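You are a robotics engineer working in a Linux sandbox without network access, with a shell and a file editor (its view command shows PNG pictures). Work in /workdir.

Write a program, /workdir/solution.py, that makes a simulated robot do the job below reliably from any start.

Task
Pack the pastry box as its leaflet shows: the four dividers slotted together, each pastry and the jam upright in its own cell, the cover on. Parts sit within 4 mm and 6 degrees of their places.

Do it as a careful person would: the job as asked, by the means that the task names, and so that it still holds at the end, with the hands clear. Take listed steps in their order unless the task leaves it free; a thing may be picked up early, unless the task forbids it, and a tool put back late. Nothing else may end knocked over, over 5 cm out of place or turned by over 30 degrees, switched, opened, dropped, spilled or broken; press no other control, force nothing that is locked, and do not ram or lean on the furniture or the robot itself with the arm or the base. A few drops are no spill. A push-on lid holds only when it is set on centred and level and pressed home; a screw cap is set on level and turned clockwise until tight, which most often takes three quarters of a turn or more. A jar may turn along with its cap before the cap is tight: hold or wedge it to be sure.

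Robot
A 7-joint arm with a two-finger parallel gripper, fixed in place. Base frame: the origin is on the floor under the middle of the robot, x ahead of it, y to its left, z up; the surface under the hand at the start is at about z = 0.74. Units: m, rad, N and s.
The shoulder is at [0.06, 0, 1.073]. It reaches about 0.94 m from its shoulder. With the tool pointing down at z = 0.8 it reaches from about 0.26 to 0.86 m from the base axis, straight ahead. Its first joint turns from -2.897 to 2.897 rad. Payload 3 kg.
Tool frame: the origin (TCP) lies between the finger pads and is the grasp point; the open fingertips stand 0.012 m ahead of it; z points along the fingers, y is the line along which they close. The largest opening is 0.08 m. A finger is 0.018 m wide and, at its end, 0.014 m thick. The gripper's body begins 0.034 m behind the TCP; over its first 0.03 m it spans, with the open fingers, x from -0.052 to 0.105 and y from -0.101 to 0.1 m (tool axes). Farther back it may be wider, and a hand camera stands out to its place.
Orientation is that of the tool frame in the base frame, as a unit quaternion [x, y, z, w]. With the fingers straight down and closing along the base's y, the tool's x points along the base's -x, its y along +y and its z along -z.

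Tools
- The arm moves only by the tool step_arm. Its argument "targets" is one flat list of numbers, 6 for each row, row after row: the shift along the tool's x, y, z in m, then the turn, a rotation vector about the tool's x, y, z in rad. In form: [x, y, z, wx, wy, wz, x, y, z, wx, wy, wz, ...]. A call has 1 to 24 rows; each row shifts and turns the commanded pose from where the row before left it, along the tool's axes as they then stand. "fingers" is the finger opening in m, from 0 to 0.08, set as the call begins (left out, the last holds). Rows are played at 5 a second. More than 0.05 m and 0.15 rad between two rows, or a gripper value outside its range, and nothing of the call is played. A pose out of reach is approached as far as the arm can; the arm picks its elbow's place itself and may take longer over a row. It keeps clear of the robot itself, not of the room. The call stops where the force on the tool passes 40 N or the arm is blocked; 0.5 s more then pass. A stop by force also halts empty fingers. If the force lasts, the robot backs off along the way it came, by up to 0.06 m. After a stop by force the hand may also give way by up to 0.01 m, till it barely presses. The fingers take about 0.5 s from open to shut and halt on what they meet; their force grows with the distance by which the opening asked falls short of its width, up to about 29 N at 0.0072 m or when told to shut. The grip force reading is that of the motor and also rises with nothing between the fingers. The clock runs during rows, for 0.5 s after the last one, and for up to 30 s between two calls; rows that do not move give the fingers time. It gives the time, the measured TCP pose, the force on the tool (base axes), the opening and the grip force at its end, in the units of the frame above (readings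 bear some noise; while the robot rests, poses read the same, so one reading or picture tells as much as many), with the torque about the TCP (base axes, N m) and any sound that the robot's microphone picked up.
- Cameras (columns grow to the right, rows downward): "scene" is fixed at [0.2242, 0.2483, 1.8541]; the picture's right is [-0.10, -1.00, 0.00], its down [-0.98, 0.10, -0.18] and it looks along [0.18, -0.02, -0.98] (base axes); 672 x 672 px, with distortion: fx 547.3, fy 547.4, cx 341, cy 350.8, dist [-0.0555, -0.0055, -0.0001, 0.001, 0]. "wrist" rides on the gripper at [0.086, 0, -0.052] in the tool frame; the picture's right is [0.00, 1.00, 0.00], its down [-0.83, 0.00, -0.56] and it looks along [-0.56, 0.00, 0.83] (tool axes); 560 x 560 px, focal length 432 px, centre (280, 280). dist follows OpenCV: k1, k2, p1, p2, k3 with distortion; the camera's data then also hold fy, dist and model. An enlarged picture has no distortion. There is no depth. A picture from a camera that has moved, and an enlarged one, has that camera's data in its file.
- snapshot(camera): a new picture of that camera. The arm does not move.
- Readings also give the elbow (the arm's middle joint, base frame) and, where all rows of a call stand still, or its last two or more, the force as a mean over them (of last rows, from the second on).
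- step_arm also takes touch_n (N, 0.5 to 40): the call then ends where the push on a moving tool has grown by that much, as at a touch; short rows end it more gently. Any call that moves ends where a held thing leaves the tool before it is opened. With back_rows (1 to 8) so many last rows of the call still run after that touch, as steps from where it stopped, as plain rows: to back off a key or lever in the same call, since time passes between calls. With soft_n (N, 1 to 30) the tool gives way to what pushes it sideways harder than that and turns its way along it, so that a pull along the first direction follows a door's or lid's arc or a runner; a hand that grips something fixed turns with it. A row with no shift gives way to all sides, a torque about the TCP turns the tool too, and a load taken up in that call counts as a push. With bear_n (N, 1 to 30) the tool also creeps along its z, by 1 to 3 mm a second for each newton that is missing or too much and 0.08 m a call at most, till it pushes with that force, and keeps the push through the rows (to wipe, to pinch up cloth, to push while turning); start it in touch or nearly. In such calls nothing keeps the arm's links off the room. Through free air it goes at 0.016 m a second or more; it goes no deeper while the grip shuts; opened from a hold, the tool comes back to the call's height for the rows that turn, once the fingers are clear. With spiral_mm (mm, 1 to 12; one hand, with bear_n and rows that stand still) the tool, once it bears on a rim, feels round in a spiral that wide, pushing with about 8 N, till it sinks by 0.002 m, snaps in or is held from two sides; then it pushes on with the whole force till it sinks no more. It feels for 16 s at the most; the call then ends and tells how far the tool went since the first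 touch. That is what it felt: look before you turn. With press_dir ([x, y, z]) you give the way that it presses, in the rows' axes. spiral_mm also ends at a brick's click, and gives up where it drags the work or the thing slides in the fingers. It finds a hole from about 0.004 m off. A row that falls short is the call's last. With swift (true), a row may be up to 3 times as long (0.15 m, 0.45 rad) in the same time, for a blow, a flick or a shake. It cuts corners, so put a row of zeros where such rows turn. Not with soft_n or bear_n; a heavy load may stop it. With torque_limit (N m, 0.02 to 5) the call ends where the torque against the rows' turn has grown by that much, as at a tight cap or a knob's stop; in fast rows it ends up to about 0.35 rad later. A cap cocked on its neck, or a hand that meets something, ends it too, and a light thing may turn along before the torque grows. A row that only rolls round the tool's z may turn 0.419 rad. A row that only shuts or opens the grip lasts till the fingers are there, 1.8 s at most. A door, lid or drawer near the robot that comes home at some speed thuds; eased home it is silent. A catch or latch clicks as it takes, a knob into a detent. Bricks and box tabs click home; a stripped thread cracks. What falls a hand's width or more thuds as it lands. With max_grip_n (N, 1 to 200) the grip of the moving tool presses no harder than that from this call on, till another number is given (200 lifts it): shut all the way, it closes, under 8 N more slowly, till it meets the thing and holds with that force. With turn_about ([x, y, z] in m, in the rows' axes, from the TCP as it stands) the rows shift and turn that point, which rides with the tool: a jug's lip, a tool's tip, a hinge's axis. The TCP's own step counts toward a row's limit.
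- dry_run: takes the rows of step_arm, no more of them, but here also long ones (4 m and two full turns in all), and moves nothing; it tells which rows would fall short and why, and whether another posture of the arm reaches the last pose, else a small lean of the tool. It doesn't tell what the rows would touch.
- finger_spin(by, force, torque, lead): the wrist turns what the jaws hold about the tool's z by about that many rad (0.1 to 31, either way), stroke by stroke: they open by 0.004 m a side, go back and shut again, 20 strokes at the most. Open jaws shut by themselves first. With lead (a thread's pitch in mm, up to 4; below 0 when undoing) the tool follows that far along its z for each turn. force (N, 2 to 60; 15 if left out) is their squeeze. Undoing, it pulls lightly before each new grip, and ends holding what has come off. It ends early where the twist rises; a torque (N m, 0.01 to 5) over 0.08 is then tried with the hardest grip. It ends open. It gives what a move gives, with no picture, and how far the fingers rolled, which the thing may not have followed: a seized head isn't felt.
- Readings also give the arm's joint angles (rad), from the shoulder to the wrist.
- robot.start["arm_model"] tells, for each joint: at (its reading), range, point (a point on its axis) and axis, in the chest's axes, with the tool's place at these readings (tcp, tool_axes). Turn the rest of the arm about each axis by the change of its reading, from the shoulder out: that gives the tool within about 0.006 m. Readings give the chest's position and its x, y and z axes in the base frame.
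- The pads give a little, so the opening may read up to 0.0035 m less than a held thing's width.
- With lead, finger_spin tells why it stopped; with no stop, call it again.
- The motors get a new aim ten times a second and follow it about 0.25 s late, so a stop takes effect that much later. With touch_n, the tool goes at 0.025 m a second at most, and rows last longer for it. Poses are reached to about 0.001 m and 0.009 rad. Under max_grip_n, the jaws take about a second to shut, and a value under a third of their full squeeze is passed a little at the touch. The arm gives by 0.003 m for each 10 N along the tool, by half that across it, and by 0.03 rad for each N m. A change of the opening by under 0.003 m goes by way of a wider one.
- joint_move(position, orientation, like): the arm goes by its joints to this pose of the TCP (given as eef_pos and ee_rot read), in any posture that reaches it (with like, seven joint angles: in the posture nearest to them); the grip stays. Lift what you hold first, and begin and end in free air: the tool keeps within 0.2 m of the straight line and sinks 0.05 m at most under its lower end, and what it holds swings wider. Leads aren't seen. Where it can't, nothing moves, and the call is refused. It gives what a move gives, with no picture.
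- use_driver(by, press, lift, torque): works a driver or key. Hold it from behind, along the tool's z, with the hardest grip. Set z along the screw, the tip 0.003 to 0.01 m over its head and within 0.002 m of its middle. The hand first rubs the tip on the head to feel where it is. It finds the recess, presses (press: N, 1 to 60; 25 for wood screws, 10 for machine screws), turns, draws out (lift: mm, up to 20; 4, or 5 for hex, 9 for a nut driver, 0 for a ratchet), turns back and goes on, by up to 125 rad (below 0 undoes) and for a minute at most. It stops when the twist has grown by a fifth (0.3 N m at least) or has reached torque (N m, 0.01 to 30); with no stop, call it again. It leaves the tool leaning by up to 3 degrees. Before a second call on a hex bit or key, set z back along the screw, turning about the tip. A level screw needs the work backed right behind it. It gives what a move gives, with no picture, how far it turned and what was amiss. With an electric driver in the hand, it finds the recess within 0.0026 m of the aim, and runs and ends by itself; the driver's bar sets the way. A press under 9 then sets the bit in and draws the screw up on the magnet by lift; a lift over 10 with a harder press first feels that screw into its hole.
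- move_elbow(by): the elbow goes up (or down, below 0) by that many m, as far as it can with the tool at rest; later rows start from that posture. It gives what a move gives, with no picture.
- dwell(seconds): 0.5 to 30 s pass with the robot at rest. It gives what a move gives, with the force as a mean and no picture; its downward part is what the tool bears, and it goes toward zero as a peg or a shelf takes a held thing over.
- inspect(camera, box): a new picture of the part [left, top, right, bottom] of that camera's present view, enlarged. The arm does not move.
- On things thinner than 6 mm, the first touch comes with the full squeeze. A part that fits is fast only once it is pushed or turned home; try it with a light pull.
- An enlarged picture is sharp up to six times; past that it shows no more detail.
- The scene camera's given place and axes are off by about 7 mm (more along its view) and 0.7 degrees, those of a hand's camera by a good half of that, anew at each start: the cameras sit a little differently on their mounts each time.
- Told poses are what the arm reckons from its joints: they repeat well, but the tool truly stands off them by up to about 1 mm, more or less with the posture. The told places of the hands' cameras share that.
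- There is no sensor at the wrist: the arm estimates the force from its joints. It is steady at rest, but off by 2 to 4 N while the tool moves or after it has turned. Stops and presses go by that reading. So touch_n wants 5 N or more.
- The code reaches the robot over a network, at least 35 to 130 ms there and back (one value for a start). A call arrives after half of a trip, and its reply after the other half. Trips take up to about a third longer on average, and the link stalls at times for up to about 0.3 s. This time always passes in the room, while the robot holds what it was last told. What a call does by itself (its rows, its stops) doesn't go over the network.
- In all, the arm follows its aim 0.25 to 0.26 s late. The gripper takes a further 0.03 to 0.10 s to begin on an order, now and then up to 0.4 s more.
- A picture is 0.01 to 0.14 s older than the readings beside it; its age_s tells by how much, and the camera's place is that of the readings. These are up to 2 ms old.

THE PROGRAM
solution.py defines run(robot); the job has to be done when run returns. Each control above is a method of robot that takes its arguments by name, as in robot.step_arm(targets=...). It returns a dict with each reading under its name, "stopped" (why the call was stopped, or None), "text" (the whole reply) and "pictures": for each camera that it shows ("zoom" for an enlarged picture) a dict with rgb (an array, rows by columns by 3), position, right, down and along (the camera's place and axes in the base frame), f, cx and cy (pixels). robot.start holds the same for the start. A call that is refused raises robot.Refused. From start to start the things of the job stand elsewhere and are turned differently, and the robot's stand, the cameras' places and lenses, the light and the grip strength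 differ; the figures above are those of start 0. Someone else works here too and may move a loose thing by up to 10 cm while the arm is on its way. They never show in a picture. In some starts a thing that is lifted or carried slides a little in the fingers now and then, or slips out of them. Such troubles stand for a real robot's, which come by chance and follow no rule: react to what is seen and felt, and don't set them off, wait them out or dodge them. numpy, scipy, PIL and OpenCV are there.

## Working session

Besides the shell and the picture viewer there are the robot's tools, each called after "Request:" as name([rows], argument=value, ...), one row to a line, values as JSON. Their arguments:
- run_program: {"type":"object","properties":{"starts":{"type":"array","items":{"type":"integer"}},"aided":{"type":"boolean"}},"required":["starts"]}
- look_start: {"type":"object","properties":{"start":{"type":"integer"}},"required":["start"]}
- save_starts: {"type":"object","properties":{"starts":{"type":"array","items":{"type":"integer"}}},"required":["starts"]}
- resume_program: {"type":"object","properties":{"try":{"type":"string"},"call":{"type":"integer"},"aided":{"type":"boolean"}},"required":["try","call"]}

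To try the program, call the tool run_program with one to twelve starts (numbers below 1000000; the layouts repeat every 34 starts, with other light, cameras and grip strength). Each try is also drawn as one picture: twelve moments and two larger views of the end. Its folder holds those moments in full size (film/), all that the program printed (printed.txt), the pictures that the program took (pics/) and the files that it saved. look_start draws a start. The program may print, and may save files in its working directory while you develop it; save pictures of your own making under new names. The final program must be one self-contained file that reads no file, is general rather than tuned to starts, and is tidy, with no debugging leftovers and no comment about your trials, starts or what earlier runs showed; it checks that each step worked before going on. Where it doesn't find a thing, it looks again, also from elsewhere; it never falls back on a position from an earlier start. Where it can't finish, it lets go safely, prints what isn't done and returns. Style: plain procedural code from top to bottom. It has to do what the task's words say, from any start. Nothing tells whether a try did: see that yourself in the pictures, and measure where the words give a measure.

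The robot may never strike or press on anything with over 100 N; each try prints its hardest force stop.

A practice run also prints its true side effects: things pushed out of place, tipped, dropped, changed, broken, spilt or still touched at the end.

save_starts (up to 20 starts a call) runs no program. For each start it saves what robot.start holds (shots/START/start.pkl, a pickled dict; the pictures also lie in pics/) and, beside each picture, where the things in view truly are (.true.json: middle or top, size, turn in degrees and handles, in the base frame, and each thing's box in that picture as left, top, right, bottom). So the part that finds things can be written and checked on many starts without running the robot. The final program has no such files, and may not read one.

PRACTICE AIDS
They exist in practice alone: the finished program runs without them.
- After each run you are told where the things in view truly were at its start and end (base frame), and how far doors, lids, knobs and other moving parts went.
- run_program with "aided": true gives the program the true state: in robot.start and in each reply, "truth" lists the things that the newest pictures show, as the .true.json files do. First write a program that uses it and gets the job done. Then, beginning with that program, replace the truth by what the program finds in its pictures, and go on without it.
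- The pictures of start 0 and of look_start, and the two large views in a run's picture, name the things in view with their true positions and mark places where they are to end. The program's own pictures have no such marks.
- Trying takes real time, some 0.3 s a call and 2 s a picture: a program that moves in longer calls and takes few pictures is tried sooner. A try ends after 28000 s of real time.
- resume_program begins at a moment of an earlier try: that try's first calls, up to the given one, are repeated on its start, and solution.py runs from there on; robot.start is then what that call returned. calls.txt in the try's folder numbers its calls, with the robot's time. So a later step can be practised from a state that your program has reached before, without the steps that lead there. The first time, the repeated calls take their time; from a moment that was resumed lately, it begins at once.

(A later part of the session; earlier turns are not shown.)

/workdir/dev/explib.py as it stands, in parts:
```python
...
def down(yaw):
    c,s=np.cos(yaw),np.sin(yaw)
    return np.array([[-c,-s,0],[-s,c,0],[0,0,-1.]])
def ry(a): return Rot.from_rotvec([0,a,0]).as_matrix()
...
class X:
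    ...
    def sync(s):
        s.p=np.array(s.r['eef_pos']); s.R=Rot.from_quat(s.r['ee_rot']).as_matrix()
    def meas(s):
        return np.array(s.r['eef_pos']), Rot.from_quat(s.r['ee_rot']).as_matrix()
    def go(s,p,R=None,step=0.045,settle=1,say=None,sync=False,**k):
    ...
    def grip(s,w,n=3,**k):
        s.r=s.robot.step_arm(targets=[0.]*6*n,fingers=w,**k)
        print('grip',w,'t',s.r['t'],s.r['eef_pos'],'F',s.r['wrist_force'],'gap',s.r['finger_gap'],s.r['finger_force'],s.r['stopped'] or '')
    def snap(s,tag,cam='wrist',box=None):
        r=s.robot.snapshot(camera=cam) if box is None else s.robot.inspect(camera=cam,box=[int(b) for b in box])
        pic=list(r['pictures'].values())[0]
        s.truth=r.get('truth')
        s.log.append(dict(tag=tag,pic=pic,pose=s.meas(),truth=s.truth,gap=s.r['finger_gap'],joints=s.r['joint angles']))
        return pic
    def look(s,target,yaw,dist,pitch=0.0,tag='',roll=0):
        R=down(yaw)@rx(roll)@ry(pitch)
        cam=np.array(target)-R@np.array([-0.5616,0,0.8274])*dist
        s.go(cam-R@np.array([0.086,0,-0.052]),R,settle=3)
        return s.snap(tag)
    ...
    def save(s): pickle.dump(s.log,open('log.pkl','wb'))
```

```bash
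cd /workdir; grep -v '^go' runs/007_start9/printed.txt | grep -v '^grip 0.0[14]' | sed -e 's/mrad \[[^]]*\]//' -e 's/stopped in row//' -e 's/the force on the tool//'| sed -n 18,62p | cut -c1-150; grep -n 'reach\|limit' runs/007_start9/printed.txt | cut -c1-250
```

```text
grip 0.0 t 67.9 [0.3193, 0.6785, 0.7606] F [2.1, 2.3, 3.0] gap 0.0024 34.5 
lift t 69.8 at [0.3184 0.6785 0.8682] err mm [-1.1  1.  -1.8]  F [3.2, 2.7, -0.3] gap 0.0024 34.4 
place t 77.0 at [0.4398 0.4184 0.7615] err mm [-0.3  0.9  2. ]  F [-0.4, -0.1, 0.9] gap 0.0024 34.4  9:  changed by as much a
down mini croissant t 86.9 at [0.7013 0.0121 0.7776] err mm [-0.7  1.1  3.1]  F [-1.1, 1.1, 3.2] gap 0.0598 0.3 
grip 0.0 t 91.3 [0.7023, 0.0123, 0.7842] F [-0.9, 0.0, 2.4] gap 0.0 26.9  2: the held thing left the tool; the commanded pose is now the measured one
lift t 93.8 at [0.7027 0.0123 0.8786] err mm [0.7 1.3 8.6]  F [-0.5, 1.0, -1.3] gap 0.0 26.6 
place t 101.2 at [0.4188 0.4402 0.7841] err mm [2.2 1.7 6.6]  F [-1.0, -1.6, 0.1] gap 0.0 26.9 
down mini cinnamon swirl t 110.8 at [0.3486 0.2304 0.7815] err mm [1.6 2.4 7. ]  F [-1.2, -2.9, 0.3] gap 0.0602 0.0 
grip 0.0 t 114.9 [0.3487, 0.2299, 0.7822] F [-2.0, -3.3, 0.2] gap 0.0 25.4 
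lift t 116.7 at [0.3486 0.2295 0.8772] err mm [1.6 1.5 7.2]  F [-3.6, -3.8, -0.7] gap 0.0 25.1 
place t 124.1 at [0.4654 0.3982 0.7838] err mm [1.9 1.8 6.3]  F [-0.2, -0.1, 0.0] gap 0.0 25.0 
down mini chocolate roll t 133.7 at [ 0.5605 -0.0443  0.7834] err mm [0.5 1.7 8.9]  F [-1.1, -2.9, 0.3] gap 0.0598 0.0 
grip 0.0 t 137.9 [0.561, -0.0444, 0.7833] F [-3.4, -3.0, 2.3] gap 0.0 22.7 
lift t 139.6 at [ 0.5609 -0.0443  0.8787] err mm [0.9 1.7 8.7]  F [-0.5, -1.9, -1.4] gap 0.0 22.0 
place t 146.9 at [0.5125 0.3552 0.7837] err mm [2.2 1.  6.2]  F [-0.2, 0.2, 0.2] gap 0.0 22.3 
down mini brioche t 156.4 at [0.6278 0.3533 0.7761] err mm [1.8 1.3 6.1]  F [-1.7, -2.5, -0.5] gap 0.0602 0.1 
grip 0.0 t 160.3 [0.6286, 0.3534, 0.7789] F [0.2, -1.2, 4.6] gap 0.018 13.4 
lift t 162.0 at [0.6282 0.3535 0.8761] err mm [2.2 1.5 6.1]  F [-1.0, -2.7, -0.2] gap 0.0177 12.9 
place t 169.5 at [0.3829 0.4014 0.7817] err mm [1.7 2.2 8.7]  F [-1.2, 1.4, 0.7] gap 0.0177 12.5  9:  changed by as much a
   TRUE mini brioche -61 3 [0.743, 0.782] 171 0
down mini jam pot t 179.1 at [0.6242 0.2523 0.7777] err mm [1.2 0.3 0.7]  F [-1.0, -2.3, 0.4] gap 0.0598 0.1 
grip 0.0 t 181.7 [0.6241, 0.2524, 0.7778] F [-1.3, -2.4, -0.2] gap 0.0381 13.1 
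lift t 183.5 at [0.6241 0.253  0.8709] err mm [1.1 1.  0.9]  F [-0.7, -2.6, -0.9] gap 0.0381 13.8 
place t 191.1 at [0.4302 0.3586 0.7797] err mm [2.2 1.6 0.7]  F [-0.5, 0.5, 2.4] gap 0.0381 13.5  9:  changed by as much a
   TRUE mini jam pot 1 2 [0.743, 0.785] -117 0
down mini brioche t 200.8 at [0.3947 0.1726 0.7712] err mm [-0.3  1.6  1.2]  F [-2.2, -3.6, 1.5] gap 0.0602 0.0 
grip 0.0 t 205.2 [0.3949, 0.1724, 0.7713] F [-2.4, -4.1, 1.7] gap 0.0 15.3 
lift t 206.9 at [0.3953 0.173  0.8714] err mm [0.3 2.  1.4]  F [-2.0, -4.0, 1.5] gap 0.0 15.2 
place t 214.4 at [0.4766 0.3156 0.7725] err mm [ 1.8  0.8 -0.5]  F [0.8, 0.6, 0.2] gap 0.0 14.9 
   TRUE mini brioche -60 10 [0.743, 0.782] 172 0
down mini chocolate roll t 223.9 at [0.5408 0.1015 0.776 ] err mm [-0.2  0.5  0.5]  F [-0.8, -3.9, 0.7] gap 0.0595 0.0 
grip 0.0 t 228.0 [0.5429, 0.1017, 0.7846] F [-2.0, -4.7, 3.6] gap 0.0 7.9  2: the held thing left the tool; the commanded pose is now the measured one
lift t 229.8 at [0.5428 0.1016 0.8788] err mm [1.8 0.6 8.8]  F [-0.6, -4.2, -1.5] gap 0.0 7.3 
place t 237.5 at [0.3513 0.3635 0.7857] err mm [5.6 3.7 8.2]  F [-0.2, 0.2, -0.2] gap 0.0 7.1 
down mini cinnamon swirl t 247.2 at [0.6195 0.1405 0.7832] err mm [2.5 0.5 7.7]  F [-1.2, -1.5, 0.5] gap 0.0595 0.1 
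grip 0.0 t 251.3 [0.6194, 0.1406, 0.7833] F [-0.8, -1.9, 0.7] gap 0.0 0.2 
lift t 253.1 at [0.6193 0.1402 0.8783] err mm [2.3 0.2 8.3]  F [-2.1, -2.7, -0.1] gap 0.0 0.1 
place t 260.6 at [0.3975 0.3207 0.7855] err mm [5.  3.1 8. ]  F [-0.1, 0.2, 0.6] gap 0.0 0.1 
down mini croissant t 270.8 at [0.7644 0.269  0.7816] err mm [ 4.4 -2.   7.1]  F [-2.4, -2.6, -0.2] gap 0.0602 0.1 
grip 0.0 t 274.9 [0.7642, 0.2694, 0.7842] F [-2.2, -4.2, 5.3] gap 0.0003 0.0 
lift t 276.7 at [0.764  0.2694 0.8771] err mm [ 4.  -1.6  7.1]  F [-2.4, -3.0, -0.6] gap 0.0003 0.1 
place t 284.8 at [0.444  0.2774 0.7857] err mm [4.6 1.9 8.2]  F [-0.5, 0.5, -0.3] gap 0.0003 0.1 
down box cover t 294.2 at [0.2168 0.4748 0.8184] err mm [6.8 4.8 7.4]  F [-1.9, -3.1, -0.4] gap 0.0398 0.1 
grip 0.0 t 295.9 [0.2168, 0.4748, 0.8187] F [-1.6, -1.8, -1.5] gap 0.0041 34.0 
lift t 297.3 at [0.2167 0.4753 0.878 ] err mm [6.7 5.3 8. ]  F [-1.6, -1.7, -1.3] gap 0.0041 34.0 
106:grip 0.046 t 215.6 [0.477, 0.3153, 0.7726] F [0.3, -1.4, 0.6] gap 0.0364 0.1 stopped in row 1: the force on the tool passed its limit at 40 N (the readings are from after the stop); the commanded pose is now the measured one
```

```bash
cd /workdir; cat > dev/e5.py <<'EOF'
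def wrap(a,per=2*np.pi): return (a+per/2)%per-per/2
def run(robot):
    import io,contextlib
    x=X(robot)
    T=robot.start['truth']
    def near(y,ref): return ref+wrap(y-ref,np.pi)
    def cur(t):
        c=[u for u in x.r['truth'] if u['name']==t['name']]
        return min(c,key=lambda u:np.linalg.norm(np.array(u['centre'])-t['centre']))
    def pick(name,p): return min([t for t in T if name in t['name']],key=lambda u:np.linalg.norm(np.array(u['centre'][:2])-p))
    x.go([0.3,0.35,0.98],down(0.8))
    for name,p,tests in (('chocolate',[.241,.383],[(0,8),(0,12),(0,15),(0,18),(0,20),(90,12),(90,16),(90,19),(90,22)]),
                         ('swirl',[.757,.115],[(0,12),(0,17),(0,20),(0,22),(0,24),(45,22),(90,22)]),
                         ('croissant',[.574,.173],[(0,6),(0,10),(0,13),(0,16),(0,18),(0,20),(90,3),(90,8)]),
                         ('brioche',[.585,.468],[(0,5),(0,9),(0,12),(0,14),(0,16),(0,31),(0,28),(0,25)])):
        t=pick(name,np.array(p))
        for d,h in tests:
          with contextlib.redirect_stdout(io.StringIO()):
            c=np.array(t['centre']); yaw=near(np.radians(t['yaw']+d),0.6)
            if name=='brioche': yaw=0.8+1.57
            x.go([x.p[0],x.p[1],0.84],fingers=0.068)
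            x.go([c[0],c[1],0.84],down(yaw),settle=2)
            x.sync() if np.linalg.norm(x.meas()[0]-x.p)>0.0012 else None
            x.snap('above')
            x.go([c[0],c[1],t['foot_top_z'][0]+h/1000+0.012],step=0.03,settle=2)
            z0=x.r['eef_pos'][2]
            x.grip(0.0,2,max_grip_n=6); st=x.r['stopped']
            if st: x.sync()
            g=x.r['finger_gap'],x.r['finger_force']; z1=x.r['eef_pos'][2]; a=cur(t)
            x.go(x.p+[0,0,0.012],step=0.012); b=cur(t); g2=x.r['finger_gap']
            x.snap(f'held {name} {d} {h}')
            x.go(x.p-[0,0,0.0115],step=0.012)
            x.go(x.p,fingers=0.068,settle=2)
          print(name,d,h,'tip %.1f rise %.1f'%((z0-.012-t['foot_top_z'][0])*1000,(z1-z0)*1000),'gap',g,g2,'shift',np.round((np.array(a['centre'])-c)*1000),'lift',np.round((np.array(b['centre'])-c)*1000),'dyaw',b['yaw']-t['yaw'],'tilt',b['tilt'],'STOP' if st else '')
          t=cur(t)
    x.save()
EOF
cat dev/explib.py dev/e5.py > solution.py
```

```text
(no output)
```

Request:
run_program(starts=[2], aided=true)

```text
start 2: the program ran to its end; ended at 379 s after 289 calls; force stops 2, the hardest at 40 N; side effects: none; picture: runs/008_start2/film.png
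truly, at the start (base frame, m): pastry box middle [0.427, 0.41, 0.752], turned -44.0 degrees; long divider middle [0.293, 0.647, 0.752], turned -45.0 degrees; short divider middle [0.336, 0.689, 0.752], turned -45.0 degrees; long divider middle [0.428, 0.67, 0.75], turned -45.0 degrees; short divider middle [0.357, 0.711, 0.752], turned -45.0 degrees; mini chocolate roll middle [0.241, 0.383, 0.755], turned 60.0 degrees; mini cinnamon swirl middle [0.506, 0.211, 0.756], turned -100.0 degrees; mini croissant middle [0.574, 0.173, 0.757], turned -9.0 degrees; mini brioche middle [0.585, 0.468, 0.759], turned 62.0 degrees; mini jam pot middle [0.614, 0.106, 0.762], turned -45.0 degrees; mini brioche middle [0.474, 0.113, 0.759], turned -76.0 degrees; mini croissant middle [0.599, 0.015, 0.756], turned -75.0 degrees; mini cinnamon swirl middle [0.757, 0.115, 0.755], turned -81.0 degrees; mini chocolate roll middle [0.581, 0.285, 0.757], turned -122.0 degrees; box cover middle [0.166, 0.562, 0.779], turned 116.0 degrees; feed shelf middle [0.03, 0.709, 0.75], turned 45.0 degrees
truly, at the end (base frame, m): pastry box middle [0.427, 0.41, 0.752], turned -44.0 degrees; long divider middle [0.293, 0.647, 0.752], turned -45.0 degrees; short divider middle [0.336, 0.689, 0.752], turned -45.0 degrees; long divider middle [0.428, 0.67, 0.75], turned -45.0 degrees; short divider middle [0.357, 0.711, 0.752], turned -45.0 degrees; mini chocolate roll middle [0.24, 0.383, 0.755], turned 59.0 degrees; mini cinnamon swirl middle [0.505, 0.212, 0.756], turned -100.0 degrees; mini croissant middle [0.576, 0.173, 0.757], turned -7.0 degrees; mini brioche middle [0.57, 0.454, 0.759], turned 64.0 degrees; mini jam pot middle [0.614, 0.106, 0.762], turned -45.0 degrees; mini brioche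 middle [0.474, 0.113, 0.759], turned -76.0 degrees; mini croissant middle [0.599, 0.015, 0.756], turned -75.0 degrees; mini cinnamon swirl middle [0.756, 0.115, 0.755], turned -80.0 degrees; mini chocolate roll middle [0.58, 0.285, 0.757], turned -122.0 degrees; box cover middle [0.166, 0.562, 0.779], turned 116.0 degrees; leaflet middle [0.605, 0.677, 0.873], turned -49.0 degrees
2 tip 12.3 rise 0.0 gap (0.0413, 7.2) 0.0413 shift [0. 0. 0.] lift [ 0.  0. 12.] dyaw 0.0 tilt 0 
swirl 0 17 tip 17.2 rise 0.2 gap (0.0413, 4.8) 0.0413 shift [0. 0. 0.] lift [ 0.  0. 12.] dyaw 0.0 tilt 0 
swirl 0 20 tip 19.9 rise 0.2 gap (0.0406, 8.0) 0.0406 shift [0. 0. 0.] lift [-1.  0. 12.] dyaw 0.0 tilt 0 
swirl 0 22 tip 21.7 rise 0.1 gap (0.0406, 3.7) 0.0406 shift [0. 0. 0.] lift [-1.  0. 12.] dyaw 0.0 tilt 0 
swirl 0 24 tip 23.5 rise 0.0 gap (0.0403, 8.5) 0.0403 shift [0. 0. 0.] lift [-1.  0. 12.] dyaw 0.0 tilt 0 
swirl 45 22 tip 21.8 rise 0.1 gap (0.0403, 7.8) 0.0403 shift [-1.  0.  0.] lift [ 0.  0. 12.] dyaw 0.0 tilt 0 
swirl 90 22 tip 21.5 rise 0.0 gap (0.0403, 8.2) 0.0403 shift [0. 0. 0.] lift [ 0.  0. 12.] dyaw 0.0 tilt 0 
croissant 0 6 tip 5.7 rise -0.4 gap (0.037, 8.1) 0.037 shift [ 0. -1.  0.] lift [ 0.  0. 12.] dyaw 2.0 tilt 0 
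croissant 0 10 tip 10.2 rise 0.0 gap (0.0373, 7.3) 0.0373 shift [0. 1. 0.] lift [ 0.  0. 12.] dyaw 0.0 tilt 0 
croissant 0 13 tip 13.0 rise 0.0 gap (0.0373, 6.7) 0.0373 shift [0. 0. 0.] lift [ 0.  1. 12.] dyaw 0.0 tilt 0 
croissant 0 16 tip 16.3 rise 0.0 gap (0.0363, 7.3) 0.0363 shift [0. 0. 0.] lift [ 0.  0. 12.] dyaw 1.0 tilt 0 
croissant 0 18 tip 17.9 rise 0.0 gap (0.035, 7.3) 0.035 shift [0. 0. 0.] lift [ 0.  0. 12.] dyaw 1.0 tilt 0 
croissant 0 20 tip 19.6 rise 0.4 gap (0.034, 5.4) 0.0244 shift [0. 0. 0.] lift [0. 0. 0.] dyaw 2.0 tilt 0 
croissant 90 3 tip 2.6 rise 0.0 gap (0.0545, 7.7) 0.0545 shift [0. 0. 0.] lift [ 0.  1. 12.] dyaw 0.0 tilt 0 
croissant 90 8 tip 7.4 rise 0.9 gap (0.0541, 3.7) 0.0429 shift [-1. -1.  0.] lift [-1. -1.  0.] dyaw 1.0 tilt 0 
brioche 0 5 tip 32.5 rise 0.1 gap (0.0172, 3.8) 0.0069 shift [0. 0. 1.] lift [-1. -1.  0.] dyaw -1.0 tilt 0 
brioche 0 9 tip 31.4 rise 2.0 gap (0.0178, 8.5) 0.0178 shift [ 1.  1. -6.] lift [1. 1. 5.] dyaw -4.0 tilt 0 
brioche 0 12 tip 12.6 rise -0.5 gap (0.0409, 8.2) 0.0409 shift [0. 0. 1.] lift [ 0.  0. 13.] dyaw 0.0 tilt 0 
brioche 0 14 tip 14.5 rise -0.1 gap (0.0409, 4.7) 0.0409 shift [0. 0. 1.] lift [ 0.  0. 12.] dyaw 0.0 tilt 0 
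brioche 0 16 tip 16.4 rise 0.9 gap (0.037, 7.9) 0.0264 shift [0. 0. 1.] lift [0. 0. 0.] dyaw -1.0 tilt 0 
brioche 0 31 tip 31.1 rise -0.3 gap (0.0175, 4.9) 0.0175 shift [0. 0. 1.] lift [ 0.  0. 13.] dyaw 0.0 tilt 0 
brioche 0 28 tip 27.9 rise 0.3 gap (0.0175, 8.7) 0.0175 shift [0. 0. 1.] lift [ 0.  0. 13.] dyaw 0.0 tilt 1 
brioche 0 25 tip 25.4 rise 1.3 gap (0.0178, 7.2) 0.0178 shift [0. 0. 1.] lift [-1.  0. 11.] dyaw 1.0 tilt 1
```

```bash
cd /workdir; cat runs/008_start2/printed.txt | cut -c1-170
```

```text
go t 2.0 at [0.3003 0.3497 0.9798] err mm [ 0.3 -0.3 -0.2] mrad [-3.  3. -1.] F [-1.5, -0.2, 0.2] gap 0.0799 0.1 
chocolate 0 8 tip 8.0 rise 0.1 gap (0.037, 7.8) 0.037 shift [0. 0. 1.] lift [ 0.  0. 12.] dyaw 0.0 tilt 0 
chocolate 0 12 tip 11.7 rise 0.1 gap (0.037, 8.8) 0.037 shift [0. 0. 1.] lift [ 0.  1. 13.] dyaw -1.0 tilt 1 
chocolate 0 15 tip 14.4 rise 0.0 gap (0.0366, 8.7) 0.0366 shift [0. 0. 1.] lift [ 0.  0. 13.] dyaw 0.0 tilt 0 
chocolate 0 18 tip 18.2 rise -0.3 gap (0.0347, 9.1) 0.0347 shift [0. 0. 1.] lift [ 0.  0. 12.] dyaw -1.0 tilt 0 
chocolate 0 20 tip 19.8 rise 0.2 gap (0.0333, 8.9) 0.0333 shift [0. 0. 1.] lift [ 0.  0. 12.] dyaw 0.0 tilt 1 
chocolate 90 12 tip 11.3 rise 0.1 gap (0.0469, 7.3) 0.0469 shift [0. 0. 1.] lift [ 0.  0. 12.] dyaw 0.0 tilt 0 
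chocolate 90 16 tip 14.8 rise 0.1 gap (0.0469, 7.8) 0.0469 shift [0. 0. 1.] lift [ 0.  0. 13.] dyaw 0.0 tilt 0 
chocolate 90 19 tip 18.4 rise 0.1 gap (0.0469, 4.1) 0.0469 shift [0. 0. 1.] lift [ 0.  0. 12.] dyaw 1.0 tilt 0 
chocolate 90 22 tip 22.7 rise -0.5 gap (0.0455, 4.9) 0.0455 shift [0. 0. 1.] lift [ 0.  0. 12.] dyaw 0.0 tilt 0 
swirl 0 12 tip 12.3 rise 0.0 gap (0.0413, 7.2) 0.0413 shift [0. 0. 0.] lift [ 0.  0. 12.] dyaw 0.0 tilt 0 
swirl 0 17 tip 17.2 rise 0.2 gap (0.0413, 4.8) 0.0413 shift [0. 0. 0.] lift [ 0.  0. 12.] dyaw 0.0 tilt 0 
swirl 0 20 tip 19.9 rise 0.2 gap (0.0406, 8.0) 0.0406 shift [0. 0. 0.] lift [-1.  0. 12.] dyaw 0.0 tilt 0 
swirl 0 22 tip 21.7 rise 0.1 gap (0.0406, 3.7) 0.0406 shift [0. 0. 0.] lift [-1.  0. 12.] dyaw 0.0 tilt 0 
swirl 0 24 tip 23.5 rise 0.0 gap (0.0403, 8.5) 0.0403 shift [0. 0. 0.] lift [-1.  0. 12.] dyaw 0.0 tilt 0 
swirl 45 22 tip 21.8 rise 0.1 gap (0.0403, 7.8) 0.0403 shift [-1.  0.  0.] lift [ 0.  0. 12.] dyaw 0.0 tilt 0 
swirl 90 22 tip 21.5 rise 0.0 gap (0.0403, 8.2) 0.0403 shift [0. 0. 0.] lift [ 0.  0. 12.] dyaw 0.0 tilt 0 
croissant 0 6 tip 5.7 rise -0.4 gap (0.037, 8.1) 0.037 shift [ 0. -1.  0.] lift [ 0.  0. 12.] dyaw 2.0 tilt 0 
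croissant 0 10 tip 10.2 rise 0.0 gap (0.0373, 7.3) 0.0373 shift [0. 1. 0.] lift [ 0.  0. 12.] dyaw 0.0 tilt 0 
croissant 0 13 tip 13.0 rise 0.0 gap (0.0373, 6.7) 0.0373 shift [0. 0. 0.] lift [ 0.  1. 12.] dyaw 0.0 tilt 0 
croissant 0 16 tip 16.3 rise 0.0 gap (0.0363, 7.3) 0.0363 shift [0. 0. 0.] lift [ 0.  0. 12.] dyaw 1.0 tilt 0 
croissant 0 18 tip 17.9 rise 0.0 gap (0.035, 7.3) 0.035 shift [0. 0. 0.] lift [ 0.  0. 12.] dyaw 1.0 tilt 0 
croissant 0 20 tip 19.6 rise 0.4 gap (0.034, 5.4) 0.0244 shift [0. 0. 0.] lift [0. 0. 0.] dyaw 2.0 tilt 0 
croissant 90 3 tip 2.6 rise 0.0 gap (0.0545, 7.7) 0.0545 shift [0. 0. 0.] lift [ 0.  1. 12.] dyaw 0.0 tilt 0 
croissant 90 8 tip 7.4 rise 0.9 gap (0.0541, 3.7) 0.0429 shift [-1. -1.  0.] lift [-1. -1.  0.] dyaw 1.0 tilt 0 
brioche 0 5 tip 32.5 rise 0.1 gap (0.0172, 3.8) 0.0069 shift [0. 0. 1.] lift [-1. -1.  0.] dyaw -1.0 tilt 0 
brioche 0 9 tip 31.4 rise 2.0 gap (0.0178, 8.5) 0.0178 shift [ 1.  1. -6.] lift [1. 1. 5.] dyaw -4.0 tilt 0 
brioche 0 12 tip 12.6 rise -0.5 gap (0.0409, 8.2) 0.0409 shift [0. 0. 1.] lift [ 0.  0. 13.] dyaw 0.0 tilt 0 
brioche 0 14 tip 14.5 rise -0.1 gap (0.0409, 4.7) 0.0409 shift [0. 0. 1.] lift [ 0.  0. 12.] dyaw 0.0 tilt 0 
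brioche 0 16 tip 16.4 rise 0.9 gap (0.037, 7.9) 0.0264 shift [0. 0. 1.] lift [0. 0. 0.] dyaw -1.0 tilt 0 
brioche 0 31 tip 31.1 rise -0.3 gap (0.0175, 4.9) 0.0175 shift [0. 0. 1.] lift [ 0.  0. 13.] dyaw 0.0 tilt 0 
brioche 0 28 tip 27.9 rise 0.3 gap (0.0175, 8.7) 0.0175 shift [0. 0. 1.] lift [ 0.  0. 13.] dyaw 0.0 tilt 1 
brioche 0 25 tip 25.4 rise 1.3 gap (0.0178, 7.2) 0.0178 shift [0. 0. 1.] lift [-1.  0. 11.] dyaw 1.0 tilt 1 
```

```bash
cd /workdir; df -h /workdir | tail -1
cat > dev/vis0.py <<'EOF'
import numpy as np, cv2, pickle
from scipy.spatial.transform import Rotation as Rot
from scipy.optimize import least_squares
np.set_printoptions(precision=4,suppress=True,linewidth=200)
def rz(a): return Rot.from_rotvec([0,0,a]).as_matrix()
def cam_of(pic,d=np.zeros(6)):
    M=np.array([pic['right'],pic['down'],pic['along']]).T; U,_,V=np.linalg.svd(M); M=U@V
    return pic['position']+M@d[:3], M@Rot.from_rotvec(d[3:6]).as_matrix()
def proj(pic,cam,P):
    q=(P-cam[0])@cam[1]; return np.c_[pic['f']*q[:,0]/q[:,2]+pic['cx']-.5,pic['f']*q[:,1]/q[:,2]+pic['cy']-.5]
def feats(rgb):
    f=rgb.astype(np.float32)+8
    return {'L':np.log(f[...,0]+f[...,1]),'Q':np.log(f[...,0]/f[...,1]),'R':np.log(f[...,0])}
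def search(F,uv,n,sign,R):
    s=np.arange(-R-1,R+1.01,0.5); t=np.c_[-n[:,1],n[:,0]]
    pr=0
    for k in (-2,0,2):
        g=(uv+k*t)[:,None,:]+s[None,:,None]*n[:,None,:]
        pr=pr+cv2.remap(F,g[...,0].astype(np.float32),g[...,1].astype(np.float32),cv2.INTER_LINEAR,borderMode=cv2.BORDER_REPLICATE)/3
    d=(pr[:,2:]-pr[:,:-2])*sign; s=s[1:-1]
    i=np.argmax(d[:,1:-1],1)+1; r=np.arange(len(i)); a,b,c=d[r,i-1],d[r,i],d[r,i+1]
    return s[i]+0.25*np.clip((a-c)/np.minimum(a-2*b+c,-1e-6),-2,2), b
EOF
cat > dev/cal1.py <<'EOF'
exec(open('dev/vis0.py').read())
L=[l for l in pickle.load(open('runs/006_start9/log.pkl','rb')) if l['tag']=='cal']
for l in L: l['F']=feats(l['pic']['rgb'])
def model(g):
    lx,ly,lw,zf,ox,oy,wt,zr,sx,sy,zs=g
    E=[]
    def add(a,b,out,ch,sg,kind):
        for t in np.linspace(.04,.96,24): E.append((np.array(a)*(1-t)+np.array(b)*t,np.array(out,float),ch,sg,kind))
    for s in (-1,1):
        for e in (-1,1):
            add([s*lx+e*lw,-.076,zf],[s*lx+e*lw,.076,zf],[e,0,0],'R',1,0)
            add([-.09,s*ly+e*lw,zf],[.09,s*ly+e*lw,zf],[0,e,0],'R',1,0)
        add([s*ox,-oy,zr],[s*ox,oy,zr],[s,0,0],'L',-1,1); add([-ox,s*oy,zr],[ox,s*oy,zr],[0,s,0],'L',-1,1)
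        add([s*(ox-wt),-oy,zr],[s*(ox-wt),oy,zr],[-s,0,0],'L',-1,2); add([-ox,s*(oy-wt),zr],[ox,s*(oy-wt),zr],[0,-s,0],'L',-1,2)
        add([s*sx,-sy,zs],[s*sx,sy,zs],[s,0,0],'Q',1,3); add([-sx,s*sy,zs],[sx,s*sy,zs],[0,s,0],'Q',1,3)
    return E
g0=np.array([.0315,.0265,.0007,.003,.0955,.0805,.0025,.025,.102,.087,.001])
E=model(g0); OUT=np.array([e[1] for e in E]); CH=np.array([e[2] for e in E]); SG=np.array([e[3] for e in E]); K=np.array([e[4] for e in E])
P0=np.array([e[0] for e in E]); J=np.stack([(np.array([e[0] for e in model(g0+1e-3*np.eye(11)[k])])-P0)/1e-3 for k in range(11)],-1)
import sys
mode=sys.argv[1]
def camf(l,x,k):
    d=x[4:10]
    if mode=='tool':
        p,R=l['pose']; c=cam_of(l['pic']); pic=dict(l['pic']); pic['position']=p+R@np.array([.0863,0,-.051]); return cam_of(pic,d)
    c=cam_of(l['pic'],d)
    return c
def world(x): return (P0+J@x[10:21])@rz(x[3]).T+x[:3]
x=np.zeros(21); x[:4]=[.428,.357,.74,np.radians(-42)]
for R in (14,10,6,4,3,2,2,2):
    obs=[]
    for k,l in enumerate(L):
        cam=camf(l,x,k); W=world(x); uv=proj(l['pic'],cam,W)
        T=np.cross(OUT,[0,0,1])@rz(x[3]).T
        t=proj(l['pic'],cam,W+T*1e-3)-uv; t/=np.linalg.norm(t,axis=1)[:,None]; n=np.c_[-t[:,1],t[:,0]]
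        n*=np.sign(((proj(l['pic'],cam,W+OUT@rz(x[3]).T*1e-3)-uv)*n).sum(1))[:,None]
        c=(cam[0]-x[:3])@rz(x[3]); top=P0+(c-P0)*((.025-P0[:,2])/(c[2]-P0[:,2]))[:,None]
        vis=np.where(K==0,(abs(top[:,0])<.091)&(abs(top[:,1])<.076),np.where(K==3,(abs(top[:,0])>.097)|(abs(top[:,1])>.082),True))
        vis&=(uv>5).all(1)&(uv<555).all(1)&~((uv[:,1]>400)&(abs(uv[:,0]-280)>145))
        off=np.zeros(len(uv)); st=off.copy()
        for ch in 'RLQ':
            m=CH==ch; off[m],st[m]=search(l['F'][ch],uv[m],n[m],SG[m,None],R)
        vis&=st>0.04
        if R>5: vis&=K==0
        obs.append((vis,uv+off[:,None]*n,n))
    def res(x,split=False):
        W=world(x); r=[((proj(l['pic'],camf(l,x,k),W[v])-q[v])*n[v]).sum(1) for k,(l,(v,q,n)) in enumerate(zip(L,obs))]
        if split: return r
        w=np.full(11,3e3 if R<4 else 1e6); w[[0,1,3]]=1e6
        return np.r_[np.concatenate(r),x[10:]*w*(0.1 if R<4 else 1)]
    x=least_squares(res,x,loss='soft_l1' if R>5 else 'cauchy',f_scale=R/5,x_scale=1e-3).x
r=res(x,True)
print('box',x[:3],np.degrees(x[3]),'delta mm',x[4:7]*1000,'deg',np.degrees(x[7:10]))
print('geom',(g0+x[10:])*1000)
print('med px',[round(float(np.median(abs(a))),2) for a in r])
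for kk in range(4): print(kk,np.median(abs(np.concatenate([a[K[o[0]]==kk] for a,o in zip(r,obs)]))))
for k,(l,(v,q,n)) in enumerate(zip(L,obs)):
    def r1(y):
        z=x.copy(); z[:4]+=y; return ((proj(l['pic'],camf(l,x,k),world(z)[v])-q[v])*n[v]).sum(1)
    s=least_squares(r1,np.zeros(4),loss='cauchy',f_scale=.4,x_scale=1e-3); print(np.round(s.x*1000,2),round(np.median(abs(s.fun)),2))
EOF
python3 dev/cal1.py cam;  python3 dev/cal1.py tool
```

```text
/dev/vda        252G  1.9G   80G   3% /
box [0.4267 0.3578 0.739 ] -41.94095809524478 delta mm [-3.6424  0.934   1.9055] deg [-0.0664  0.1374 -0.0128]
geom [ 31.5011  26.4997   0.8193   3.      96.0279  81.0094   2.9918  24.3388 102.0704  86.943    1.3907]
med px [0.12, 0.11, 0.16, 0.14, 0.19, 0.16, 0.11, 0.15, 0.12, 0.45]
0 0.13360242394049138
1 0.156495660456403
2 0.1832895485785036
3 0.27221333345723175
[ 0.07 -0.03  0.05 -0.1 ] 0.11
[-0.02  0.07  0.02 -0.15] 0.12
[ 0.19 -0.    0.15  0.02] 0.1
[ 0.06 -0.1  -0.06 -0.04] 0.1
[-0.05 -0.11  0.32 -0.  ] 0.08
[-0.08 -0.03 -0.14  0.03] 0.07
[ 0.12 -0.06  0.1  -0.19] 0.09
[ 0.02  0.21 -0.47  0.  ] 0.13
[ 0.01 -0.13 -0.14  0.1 ] 0.07
[-0.15  0.34 -0.08 -0.29] 0.08
box [0.4277 0.3569 0.7402] -42.07537319246656 delta mm [-3.721   1.5742  0.8337] deg [-0.0394  0.1376  0.1223]
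geom [ 31.5003  26.4998   0.8142   3.      95.994   81.0104   3.0022  24.3261 102.2132  87.0049   1.7669]
med px [0.23, 0.15, 0.1, 0.11, 0.43, 0.06, 0.1, 0.11, 0.33, 0.11]
0 0.10615986392279766
1 0.18387955147210502
2 0.20662684911786694
3 0.28600432871556214
[ 0.23 -0.01 -0.1  -0.02] 0.14
[-0.13  0.07 -0.03 -0.11] 0.12
[ 0.1  -0.05  0.25  0.24] 0.1
[ 0.05  0.1   0.04 -0.07] 0.09
[-0.16 -0.4   0.08 -0.05] 0.08
[ 0.05  0.03 -0.    0.01] 0.07
[-0.05 -0.    0.18 -0.12] 0.09
[-0.01 -0.07 -0.3   0.08] 0.13
[-0.27 -0.22 -0.12  0.19] 0.07
[ 0.07  0.1  -0.14 -0.26] 0.08
```

```bash
cd /workdir; cat > /tmp/t.py <<'EOF'
exec(open('dev/vis0.py').read())
for run in ('005_start2','006_start9','007_start9'):
    L=[l for l in pickle.load(open(f'runs/{run}/log.pkl','rb')) if l['pic']['f']==432.0 and (run[2]=='7' or not l['tag'].startswith(('held','over','in','after')))]
    def res(x):
        r=[]
        for l in L:
            p,R=l['pose']; C,M=cam_of(l['pic'])
            Rm=Rot.from_rotvec(x[6:9]).as_matrix()@np.array([[0,1,0],[-.8271,0,-.5621],[-.5621,0,.8271]]).T
            Rt=Rot.from_rotvec(x[9:12]).as_matrix()@M@Rm.T
            r+=[(C-p-Rt@x[:3]-x[3:6])*1000,Rot.from_matrix(Rt@R.T).as_rotvec()*100]
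        return np.concatenate(r)
    s=least_squares(res,np.zeros(12)); print(run,len(L),s.x*1000,np.std(s.fun.reshape(-1,6),0))
EOF
python3 /tmp/t.py
cat > dev/e6.py <<'EOF'
def wrap(a,per=2*np.pi): return (a+per/2)%per-per/2
def run(robot):
    import io,contextlib
    x=X(robot)
    with contextlib.redirect_stdout(io.StringIO()):
        T=robot.start['truth']
        get=lambda n:[t for t in T if n in t['name']]
        c=np.array(get('pastry box')[0]['centre']); S=np.array([.06,0,0])
        az=np.arctan2(c[1],c[0]-.06)
        x.go([x.p[0],x.p[1],1.12])
        def survey(a,r,tag):
            R=down(a)@ry(0.45); cam=S+[r*np.cos(a),r*np.sin(a),1.24]
            x.go(cam-R@np.array([0.086,0,-0.052]),R,settle=3); pic=x.snap(tag)
            return pic
        def zoom(pic,t,tag):
            d=np.array(t['centre'])-pic['position']; z=d@pic['along']
            u=280+432*(d@pic['right'])/z; v=280+432*(d@pic['down'])/z
            if 50<u<510 and 50<v<510 and not (v>400 and abs(u-280)>130):
                x.snap(tag,box=[u-47,v-47,u+47,v+47]); return True
        todo=get('mini')
        for da in (0.6,0,-0.6):
            pic=survey(az+da,0.5,'survey')
            if da<=0: todo=[t for t in todo if not zoom(pic,t,'zoom '+t['name'])]
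        x.snap('scene','scene')
        for yaw,pitch,d in ((-1.2,0,.3),(0,.5,.26),(0,-.1,.3),(1.5,.3,.32),(3,.45,.26),(3,0,.3)):
            x.look(c,az+yaw,d,pitch,'cal')
        D=get('divider'); m=np.mean([t['centre'] for t in D],0); a=np.radians(get('short')[0]['yaw'])+np.pi/2
        for yaw,pitch,d in ((np.pi/2,0,.33),(0,.2,.36),(-np.pi/2,0,.33)):
            x.look(m,a+yaw,d,pitch,'rack')
        m=np.array(get('cover')[0]['centre']); a=np.arctan2(m[1],m[0]-.06)
        x.look(m,a,.34,.3,'cover')
    x.save()
    print('done',len(x.log),len(todo))
EOF
cat dev/explib.py dev/e6.py > solution.py
```

```text
005_start2 15 [ 86.4425   0.1253 -51.8862   0.9872  -0.902   -0.9959   0.223   -0.6644  -0.593    0.6495  -0.4657   1.4978] [0.1052 0.1713 0.1573 0.0805 0.0789 0.0608]
006_start9 11 [ 86.4722  -0.0271 -51.9146  -0.9025   0.962   -0.95    -0.0486  -0.204   -0.0216   0.5085  -0.9134   1.4297] [0.171  0.1292 0.1387 0.0769 0.087  0.0791]
007_start9 56 [ 86.3692  -0.0184 -53.8313  -0.8944   0.8271  -2.9127  -0.0095  -0.4333 -39.0804   0.3451  -0.2708  40.4493] [0.1596 0.1392 0.154  0.0716 0.0803 0.0787]
```

Request:
run_program(starts=[23,26,14,24,12,25], aided=true)

```text
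start 23: the program ran to its end; ended at 46 s after 36 calls; force stops 0; side effects: none; picture: runs/009_start23/film.png
truly, at the start (base frame, m): pastry box middle [0.396, 0.359, 0.752], turned -146.0 degrees; long divider middle [0.271, 0.623, 0.742], turned -40.0 degrees; short divider middle [0.371, 0.654, 0.752], turned -45.0 degrees; long divider middle [0.315, 0.667, 0.752], turned -48.0 degrees; short divider middle [0.392, 0.675, 0.752], turned -45.0 degrees; mini chocolate roll middle [0.617, -0.021, 0.755], turned -22.0 degrees; mini cinnamon swirl middle [0.601, 0.226, 0.756], turned -54.0 degrees; mini croissant middle [0.449, 0.146, 0.756], turned 93.0 degrees; mini brioche middle [0.673, 0.421, 0.759], turned -2.0 degrees; mini jam pot middle [0.709, 0.121, 0.762], turned 156.0 degrees; mini brioche middle [0.742, 0.302, 0.759], turned -60.0 degrees; mini croissant middle [0.537, 0.166, 0.757], turned -51.0 degrees; mini cinnamon swirl middle [0.539, 0.449, 0.755], turned -139.0 degrees; mini chocolate roll middle [0.88, 0.258, 0.755], turned 174.0 degrees; box cover middle [0.171, 0.502, 0.779], turned -45.0 degrees
truly, at the end (base frame, m): pastry box middle [0.396, 0.359, 0.752], turned -146.0 degrees; long divider middle [0.271, 0.623, 0.742], turned -40.0 degrees; short divider middle [0.371, 0.654, 0.752], turned -45.0 degrees; long divider middle [0.315, 0.667, 0.752], turned -48.0 degrees; short divider middle [0.392, 0.675, 0.752], turned -45.0 degrees; mini chocolate roll middle [0.617, -0.021, 0.755], turned -22.0 degrees; mini cinnamon swirl middle [0.601, 0.226, 0.756], turned -54.0 degrees; mini croissant middle [0.449, 0.146, 0.756], turned 93.0 degrees; mini brioche middle [0.673, 0.421, 0.759], turned -2.0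 degrees; mini jam pot middle [0.709, 0.121, 0.762], turned 156.0 degrees; mini brioche middle [0.742, 0.302, 0.759], turned -60.0 degrees; mini croissant middle [0.537, 0.166, 0.757], turned -51.0 degrees; mini cinnamon swirl middle [0.539, 0.449, 0.755], turned -139.0 degrees; mini chocolate roll middle [0.88, 0.258, 0.755], turned 174.0 degrees; box cover middle [0.171, 0.502, 0.779], turned -45.0 degrees; feed shelf middle [0.065, 0.673, 0.75], turned 45.0 degrees
done 22 1

start 26: the program ran to its end; ended at 46 s after 37 calls; force stops 0; side effects: none; picture: runs/009_start26/film.png
truly, at the start (base frame, m): pastry box middle [0.327, 0.463, 0.752], turned 111.0 degrees; long divider middle [0.346, 0.665, 0.752], turned -45.0 degrees; short divider middle [0.336, 0.76, 0.752], turned -45.0 degrees; long divider middle [0.282, 0.77, 0.752], turned -49.0 degrees; short divider middle [0.357, 0.781, 0.752], turned -45.0 degrees; mini chocolate roll middle [0.512, 0.279, 0.757], turned -38.0 degrees; mini cinnamon swirl middle [0.473, 0.205, 0.755], turned -33.0 degrees; mini croissant middle [0.593, 0.075, 0.756], turned -125.0 degrees; mini brioche middle [0.399, 0.276, 0.759], turned -169.0 degrees; mini jam pot middle [0.74, 0.206, 0.761], turned 0.0 degrees; mini brioche middle [0.506, 0.596, 0.759], turned -92.0 degrees; mini croissant middle [0.763, 0.427, 0.756], turned 44.0 degrees; mini cinnamon swirl middle [0.611, 0.382, 0.756], turned 68.0 degrees; mini chocolate roll middle [0.718, 0.315, 0.757], turned 70.0 degrees; box cover middle [0.134, 0.644, 0.779], turned 135.0 degrees; pastry pan middle [0.617, 0.281, 0.753], turned -45.0 degrees
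truly, at the end (base frame, m): pastry box middle [0.327, 0.463, 0.752], turned 111.0 degrees; long divider middle [0.346, 0.665, 0.752], turned -45.0 degrees; short divider middle [0.336, 0.76, 0.752], turned -45.0 degrees; long divider middle [0.282, 0.77, 0.752], turned -49.0 degrees; short divider middle [0.357, 0.781, 0.752], turned -45.0 degrees; mini chocolate roll middle [0.512, 0.279, 0.757], turned -38.0 degrees; mini cinnamon swirl middle [0.473, 0.205, 0.755], turned -33.0 degrees; mini croissant middle [0.593, 0.075, 0.756], turned -125.0 degrees; mini brioche middle [0.399, 0.276, 0.759], turned -169.0 degrees; mini jam pot middle [0.74, 0.206, 0.761], turned 0.0 degrees; mini brioche middle [0.506, 0.596, 0.759], turned -92.0 degrees; mini croissant middle [0.763, 0.427, 0.756], turned 44.0 degrees; mini cinnamon swirl middle [0.611, 0.382, 0.756], turned 68.0 degrees; mini chocolate roll middle [0.718, 0.315, 0.757], turned 70.0 degrees; box cover middle [0.134, 0.644, 0.779], turned 135.0 degrees; leaflet middle [0.657, 0.714, 0.873], turned -53.0 degrees
done 23 0

start 14: the program ran to its end; ended at 46 s after 36 calls; force stops 0; side effects: none; picture: runs/009_start14/film.png
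truly, at the start (base frame, m): pastry box middle [0.413, 0.502, 0.752], turned -38.0 degrees; long divider middle [0.203, 0.606, 0.75], turned -54.0 degrees; short divider middle [0.265, 0.689, 0.752], turned -45.0 degrees; long divider middle [0.217, 0.693, 0.752], turned -49.0 degrees; short divider middle [0.286, 0.711, 0.752], turned -45.0 degrees; mini chocolate roll middle [0.547, 0.323, 0.757], turned -114.0 degrees; mini cinnamon swirl middle [0.665, 0.334, 0.755], turned 16.0 degrees; mini croissant middle [0.33, 0.185, 0.756], turned 147.0 degrees; mini brioche middle [0.251, 0.437, 0.759], turned 22.0 degrees; mini jam pot middle [0.593, 0.016, 0.761], turned -65.0 degrees; mini brioche middle [0.583, 0.141, 0.761], turned 58.0 degrees; mini croissant middle [0.357, 0.268, 0.756], turned -6.0 degrees; mini cinnamon swirl middle [0.459, 0.218, 0.756], turned 124.0 degrees; mini chocolate roll middle [0.535, 0.086, 0.757], turned -137.0 degrees; box cover middle [0.097, 0.519, 0.779], turned -49.0 degrees; pastry pan middle [0.546, 0.211, 0.753], turned -45.0 degrees
truly, at the end (base frame, m): pastry box middle [0.413, 0.502, 0.752], turned -38.0 degrees; long divider middle [0.203, 0.606, 0.75], turned -54.0 degrees; short divider middle [0.265, 0.689, 0.752], turned -45.0 degrees; long divider middle [0.217, 0.693, 0.752], turned -49.0 degrees; short divider middle [0.286, 0.711, 0.752], turned -45.0 degrees; mini chocolate roll middle [0.547, 0.323, 0.757], turned -114.0 degrees; mini cinnamon swirl middle [0.665, 0.334, 0.755], turned 16.0 degrees; mini croissant middle [0.33, 0.185, 0.756], turned 147.0 degrees; mini brioche middle [0.251, 0.437, 0.759], turned 22.0 degrees; mini jam pot middle [0.593, 0.016, 0.761], turned -65.0 degrees; mini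 brioche middle [0.583, 0.141, 0.761], turned 58.0 degrees; mini croissant middle [0.357, 0.268, 0.756], turned -6.0 degrees; mini cinnamon swirl middle [0.459, 0.218, 0.756], turned 124.0 degrees; mini chocolate roll middle [0.535, 0.086, 0.757], turned -137.0 degrees; box cover middle [0.097, 0.519, 0.779], turned -49.0 degrees; feed shelf middle [-0.041, 0.709, 0.75], turned 45.0 degrees
done 22 1

start 24: the program ran to its end; ended at 46 s after 35 calls; force stops 0; side effects: none; picture: runs/009_start24/film.png
truly, at the start (base frame, m): pastry box middle [0.519, 0.32, 0.752], turned -130.0 degrees; long divider middle [0.368, 0.573, 0.752], turned -45.0 degrees; short divider middle [0.407, 0.619, 0.752], turned -45.0 degrees; long divider middle [0.385, 0.598, 0.752], turned -45.0 degrees; short divider middle [0.428, 0.64, 0.752], turned -45.0 degrees; mini chocolate roll middle [0.704, 0.154, 0.757], turned -138.0 degrees; mini cinnamon swirl middle [0.786, 0.17, 0.756], turned -84.0 degrees; mini croissant middle [0.691, 0.267, 0.757], turned -123.0 degrees; mini brioche middle [0.45, 0.144, 0.759], turned -59.0 degrees; mini jam pot middle [0.718, 0.072, 0.762], turned -98.0 degrees; mini brioche middle [0.912, 0.249, 0.759], turned 46.0 degrees; mini croissant middle [0.827, 0.058, 0.756], turned 64.0 degrees; mini cinnamon swirl middle [0.771, 0.004, 0.755], turned 149.0 degrees; mini chocolate roll middle [0.611, -0.025, 0.755], turned 157.0 degrees; box cover middle [0.285, 0.445, 0.779], turned -73.0 degrees; feed shelf middle [0.1, 0.638, 0.75], turned 45.0 degrees
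truly, at the end (base frame, m): pastry box middle [0.519, 0.32, 0.752], turned -130.0 degrees; long divider middle [0.368, 0.573, 0.752], turned -45.0 degrees; short divider middle [0.407, 0.619, 0.752], turned -45.0 degrees; long divider middle [0.385, 0.598, 0.752], turned -45.0 degrees; short divider middle [0.428, 0.64, 0.752], turned -45.0 degrees; mini chocolate roll middle [0.704, 0.154, 0.757], turned -138.0 degrees; mini cinnamon swirl middle [0.786, 0.17, 0.756], turned -84.0 degrees; mini croissant middle [0.691, 0.267, 0.757], turned -123.0 degrees; mini brioche middle [0.45, 0.144, 0.759], turned -59.0 degrees; mini jam pot middle [0.718, 0.072, 0.762], turned -98.0 degrees; mini brioche middle [0.912, 0.249, 0.759], turned 46.0 degrees; mini croissant middle [0.827, 0.058, 0.756], turned 64.0 degrees; mini cinnamon swirl middle [0.771, 0.004, 0.755], turned 149.0 degrees; mini chocolate roll middle [0.611, -0.025, 0.755], turned 157.0 degrees; box cover middle [0.285, 0.445, 0.779], turned -73.0 degrees; feed shelf middle [0.1, 0.638, 0.75], turned 45.0 degrees
done 21 2

start 12: the program ran to its end; ended at 46 s after 36 calls; force stops 0; side effects: none; picture: runs/009_start12/film.png
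truly, at the start (base frame, m): pastry box middle [0.467, 0.375, 0.752], turned -45.0 degrees; long divider middle [0.305, 0.584, 0.75], turned -45.0 degrees; short divider middle [0.371, 0.654, 0.752], turned -45.0 degrees; long divider middle [0.35, 0.633, 0.752], turned -45.0 degrees; short divider middle [0.392, 0.675, 0.752], turned -45.0 degrees; mini chocolate roll middle [0.425, 0.209, 0.755], turned 156.0 degrees; mini cinnamon swirl middle [0.327, 0.3, 0.755], turned 146.0 degrees; mini croissant middle [0.629, 0.4, 0.756], turned 138.0 degrees; mini brioche middle [0.613, 0.078, 0.761], turned 113.0 degrees; mini jam pot middle [0.722, 0.125, 0.762], turned 151.0 degrees; mini brioche middle [0.56, 0.023, 0.759], turned -179.0 degrees; mini croissant middle [0.82, 0.287, 0.756], turned 51.0 degrees; mini cinnamon swirl middle [0.613, 0.258, 0.756], turned 4.0 degrees; mini chocolate roll middle [0.757, 0.178, 0.757], turned -37.0 degrees; box cover middle [0.226, 0.485, 0.779], turned -130.0 degrees; pastry pan middle [0.652, 0.175, 0.753], turned -45.0 degrees
truly, at the end (base frame, m): pastry box middle [0.467, 0.375, 0.752], turned -45.0 degrees; long divider middle [0.305, 0.584, 0.75], turned -45.0 degrees; short divider middle [0.371, 0.654, 0.752], turned -45.0 degrees; long divider middle [0.35, 0.633, 0.752], turned -45.0 degrees; short divider middle [0.392, 0.675, 0.752], turned -45.0 degrees; mini chocolate roll middle [0.425, 0.209, 0.755], turned 156.0 degrees; mini cinnamon swirl middle [0.327, 0.3, 0.755], turned 146.0 degrees; mini croissant middle [0.629, 0.4, 0.756], turned 138.0 degrees; mini brioche middle [0.613, 0.078, 0.761], turned 113.0 degrees; mini jam pot middle [0.722, 0.125, 0.762], turned 151.0 degrees; mini brioche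 middle [0.56, 0.023, 0.759], turned -179.0 degrees; mini croissant middle [0.82, 0.287, 0.756], turned 51.0 degrees; mini cinnamon swirl middle [0.613, 0.258, 0.756], turned 4.0 degrees; mini chocolate roll middle [0.757, 0.178, 0.757], turned -37.0 degrees; box cover middle [0.226, 0.485, 0.779], turned -130.0 degrees; feed shelf middle [0.065, 0.673, 0.75], turned 45.0 degrees
done 22 1

start 25: the program ran to its end; ended at 47 s after 36 calls; force stops 0; side effects: none; picture: runs/009_start25/film.png
truly, at the start (base frame, m): pastry box middle [0.519, 0.485, 0.752], turned 55.0 degrees; long divider middle [0.33, 0.651, 0.75], turned -46.0 degrees; short divider middle [0.407, 0.689, 0.752], turned -45.0 degrees; long divider middle [0.385, 0.668, 0.752], turned -45.0 degrees; short divider middle [0.428, 0.711, 0.752], turned -45.0 degrees; mini chocolate roll middle [0.526, 0.136, 0.755], turned 54.0 degrees; mini cinnamon swirl middle [0.554, 0.302, 0.755], turned 41.0 degrees; mini croissant middle [0.391, 0.339, 0.756], turned 154.0 degrees; mini brioche middle [0.64, 0.127, 0.761], turned 75.0 degrees; mini jam pot middle [0.893, 0.239, 0.761], turned -55.0 degrees; mini brioche middle [0.795, 0.227, 0.761], turned 139.0 degrees; mini croissant middle [0.455, 0.286, 0.756], turned 24.0 degrees; mini cinnamon swirl middle [0.687, 0.211, 0.756], turned 5.0 degrees; mini chocolate roll middle [0.689, 0.017, 0.755], turned 15.0 degrees; box cover middle [0.252, 0.549, 0.779], turned -41.0 degrees; pastry pan middle [0.687, 0.211, 0.753], turned -45.0 degrees
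truly, at the end (base frame, m): pastry box middle [0.519, 0.485, 0.752], turned 55.0 degrees; long divider middle [0.33, 0.651, 0.75], turned -46.0 degrees; short divider middle [0.407, 0.689, 0.752], turned -45.0 degrees; long divider middle [0.385, 0.668, 0.752], turned -45.0 degrees; short divider middle [0.428, 0.711, 0.752], turned -45.0 degrees; mini chocolate roll middle [0.526, 0.136, 0.755], turned 54.0 degrees; mini cinnamon swirl middle [0.554, 0.302, 0.755], turned 41.0 degrees; mini croissant middle [0.391, 0.339, 0.756], turned 154.0 degrees; mini brioche middle [0.64, 0.127, 0.761], turned 75.0 degrees; mini jam pot middle [0.893, 0.239, 0.761], turned -55.0 degrees; mini brioche middle [0.795, 0.227, 0.761], turned 139.0 degrees; mini croissant middle [0.455, 0.286, 0.756], turned 24.0 degrees; mini cinnamon swirl middle [0.687, 0.211, 0.756], turned 5.0 degrees; mini chocolate roll middle [0.689, 0.017, 0.755], turned 15.0 degrees; box cover middle [0.252, 0.549, 0.779], turned -41.0 degrees; feed shelf middle [0.1, 0.709, 0.75], turned 45.0 degrees
done 22 1
```

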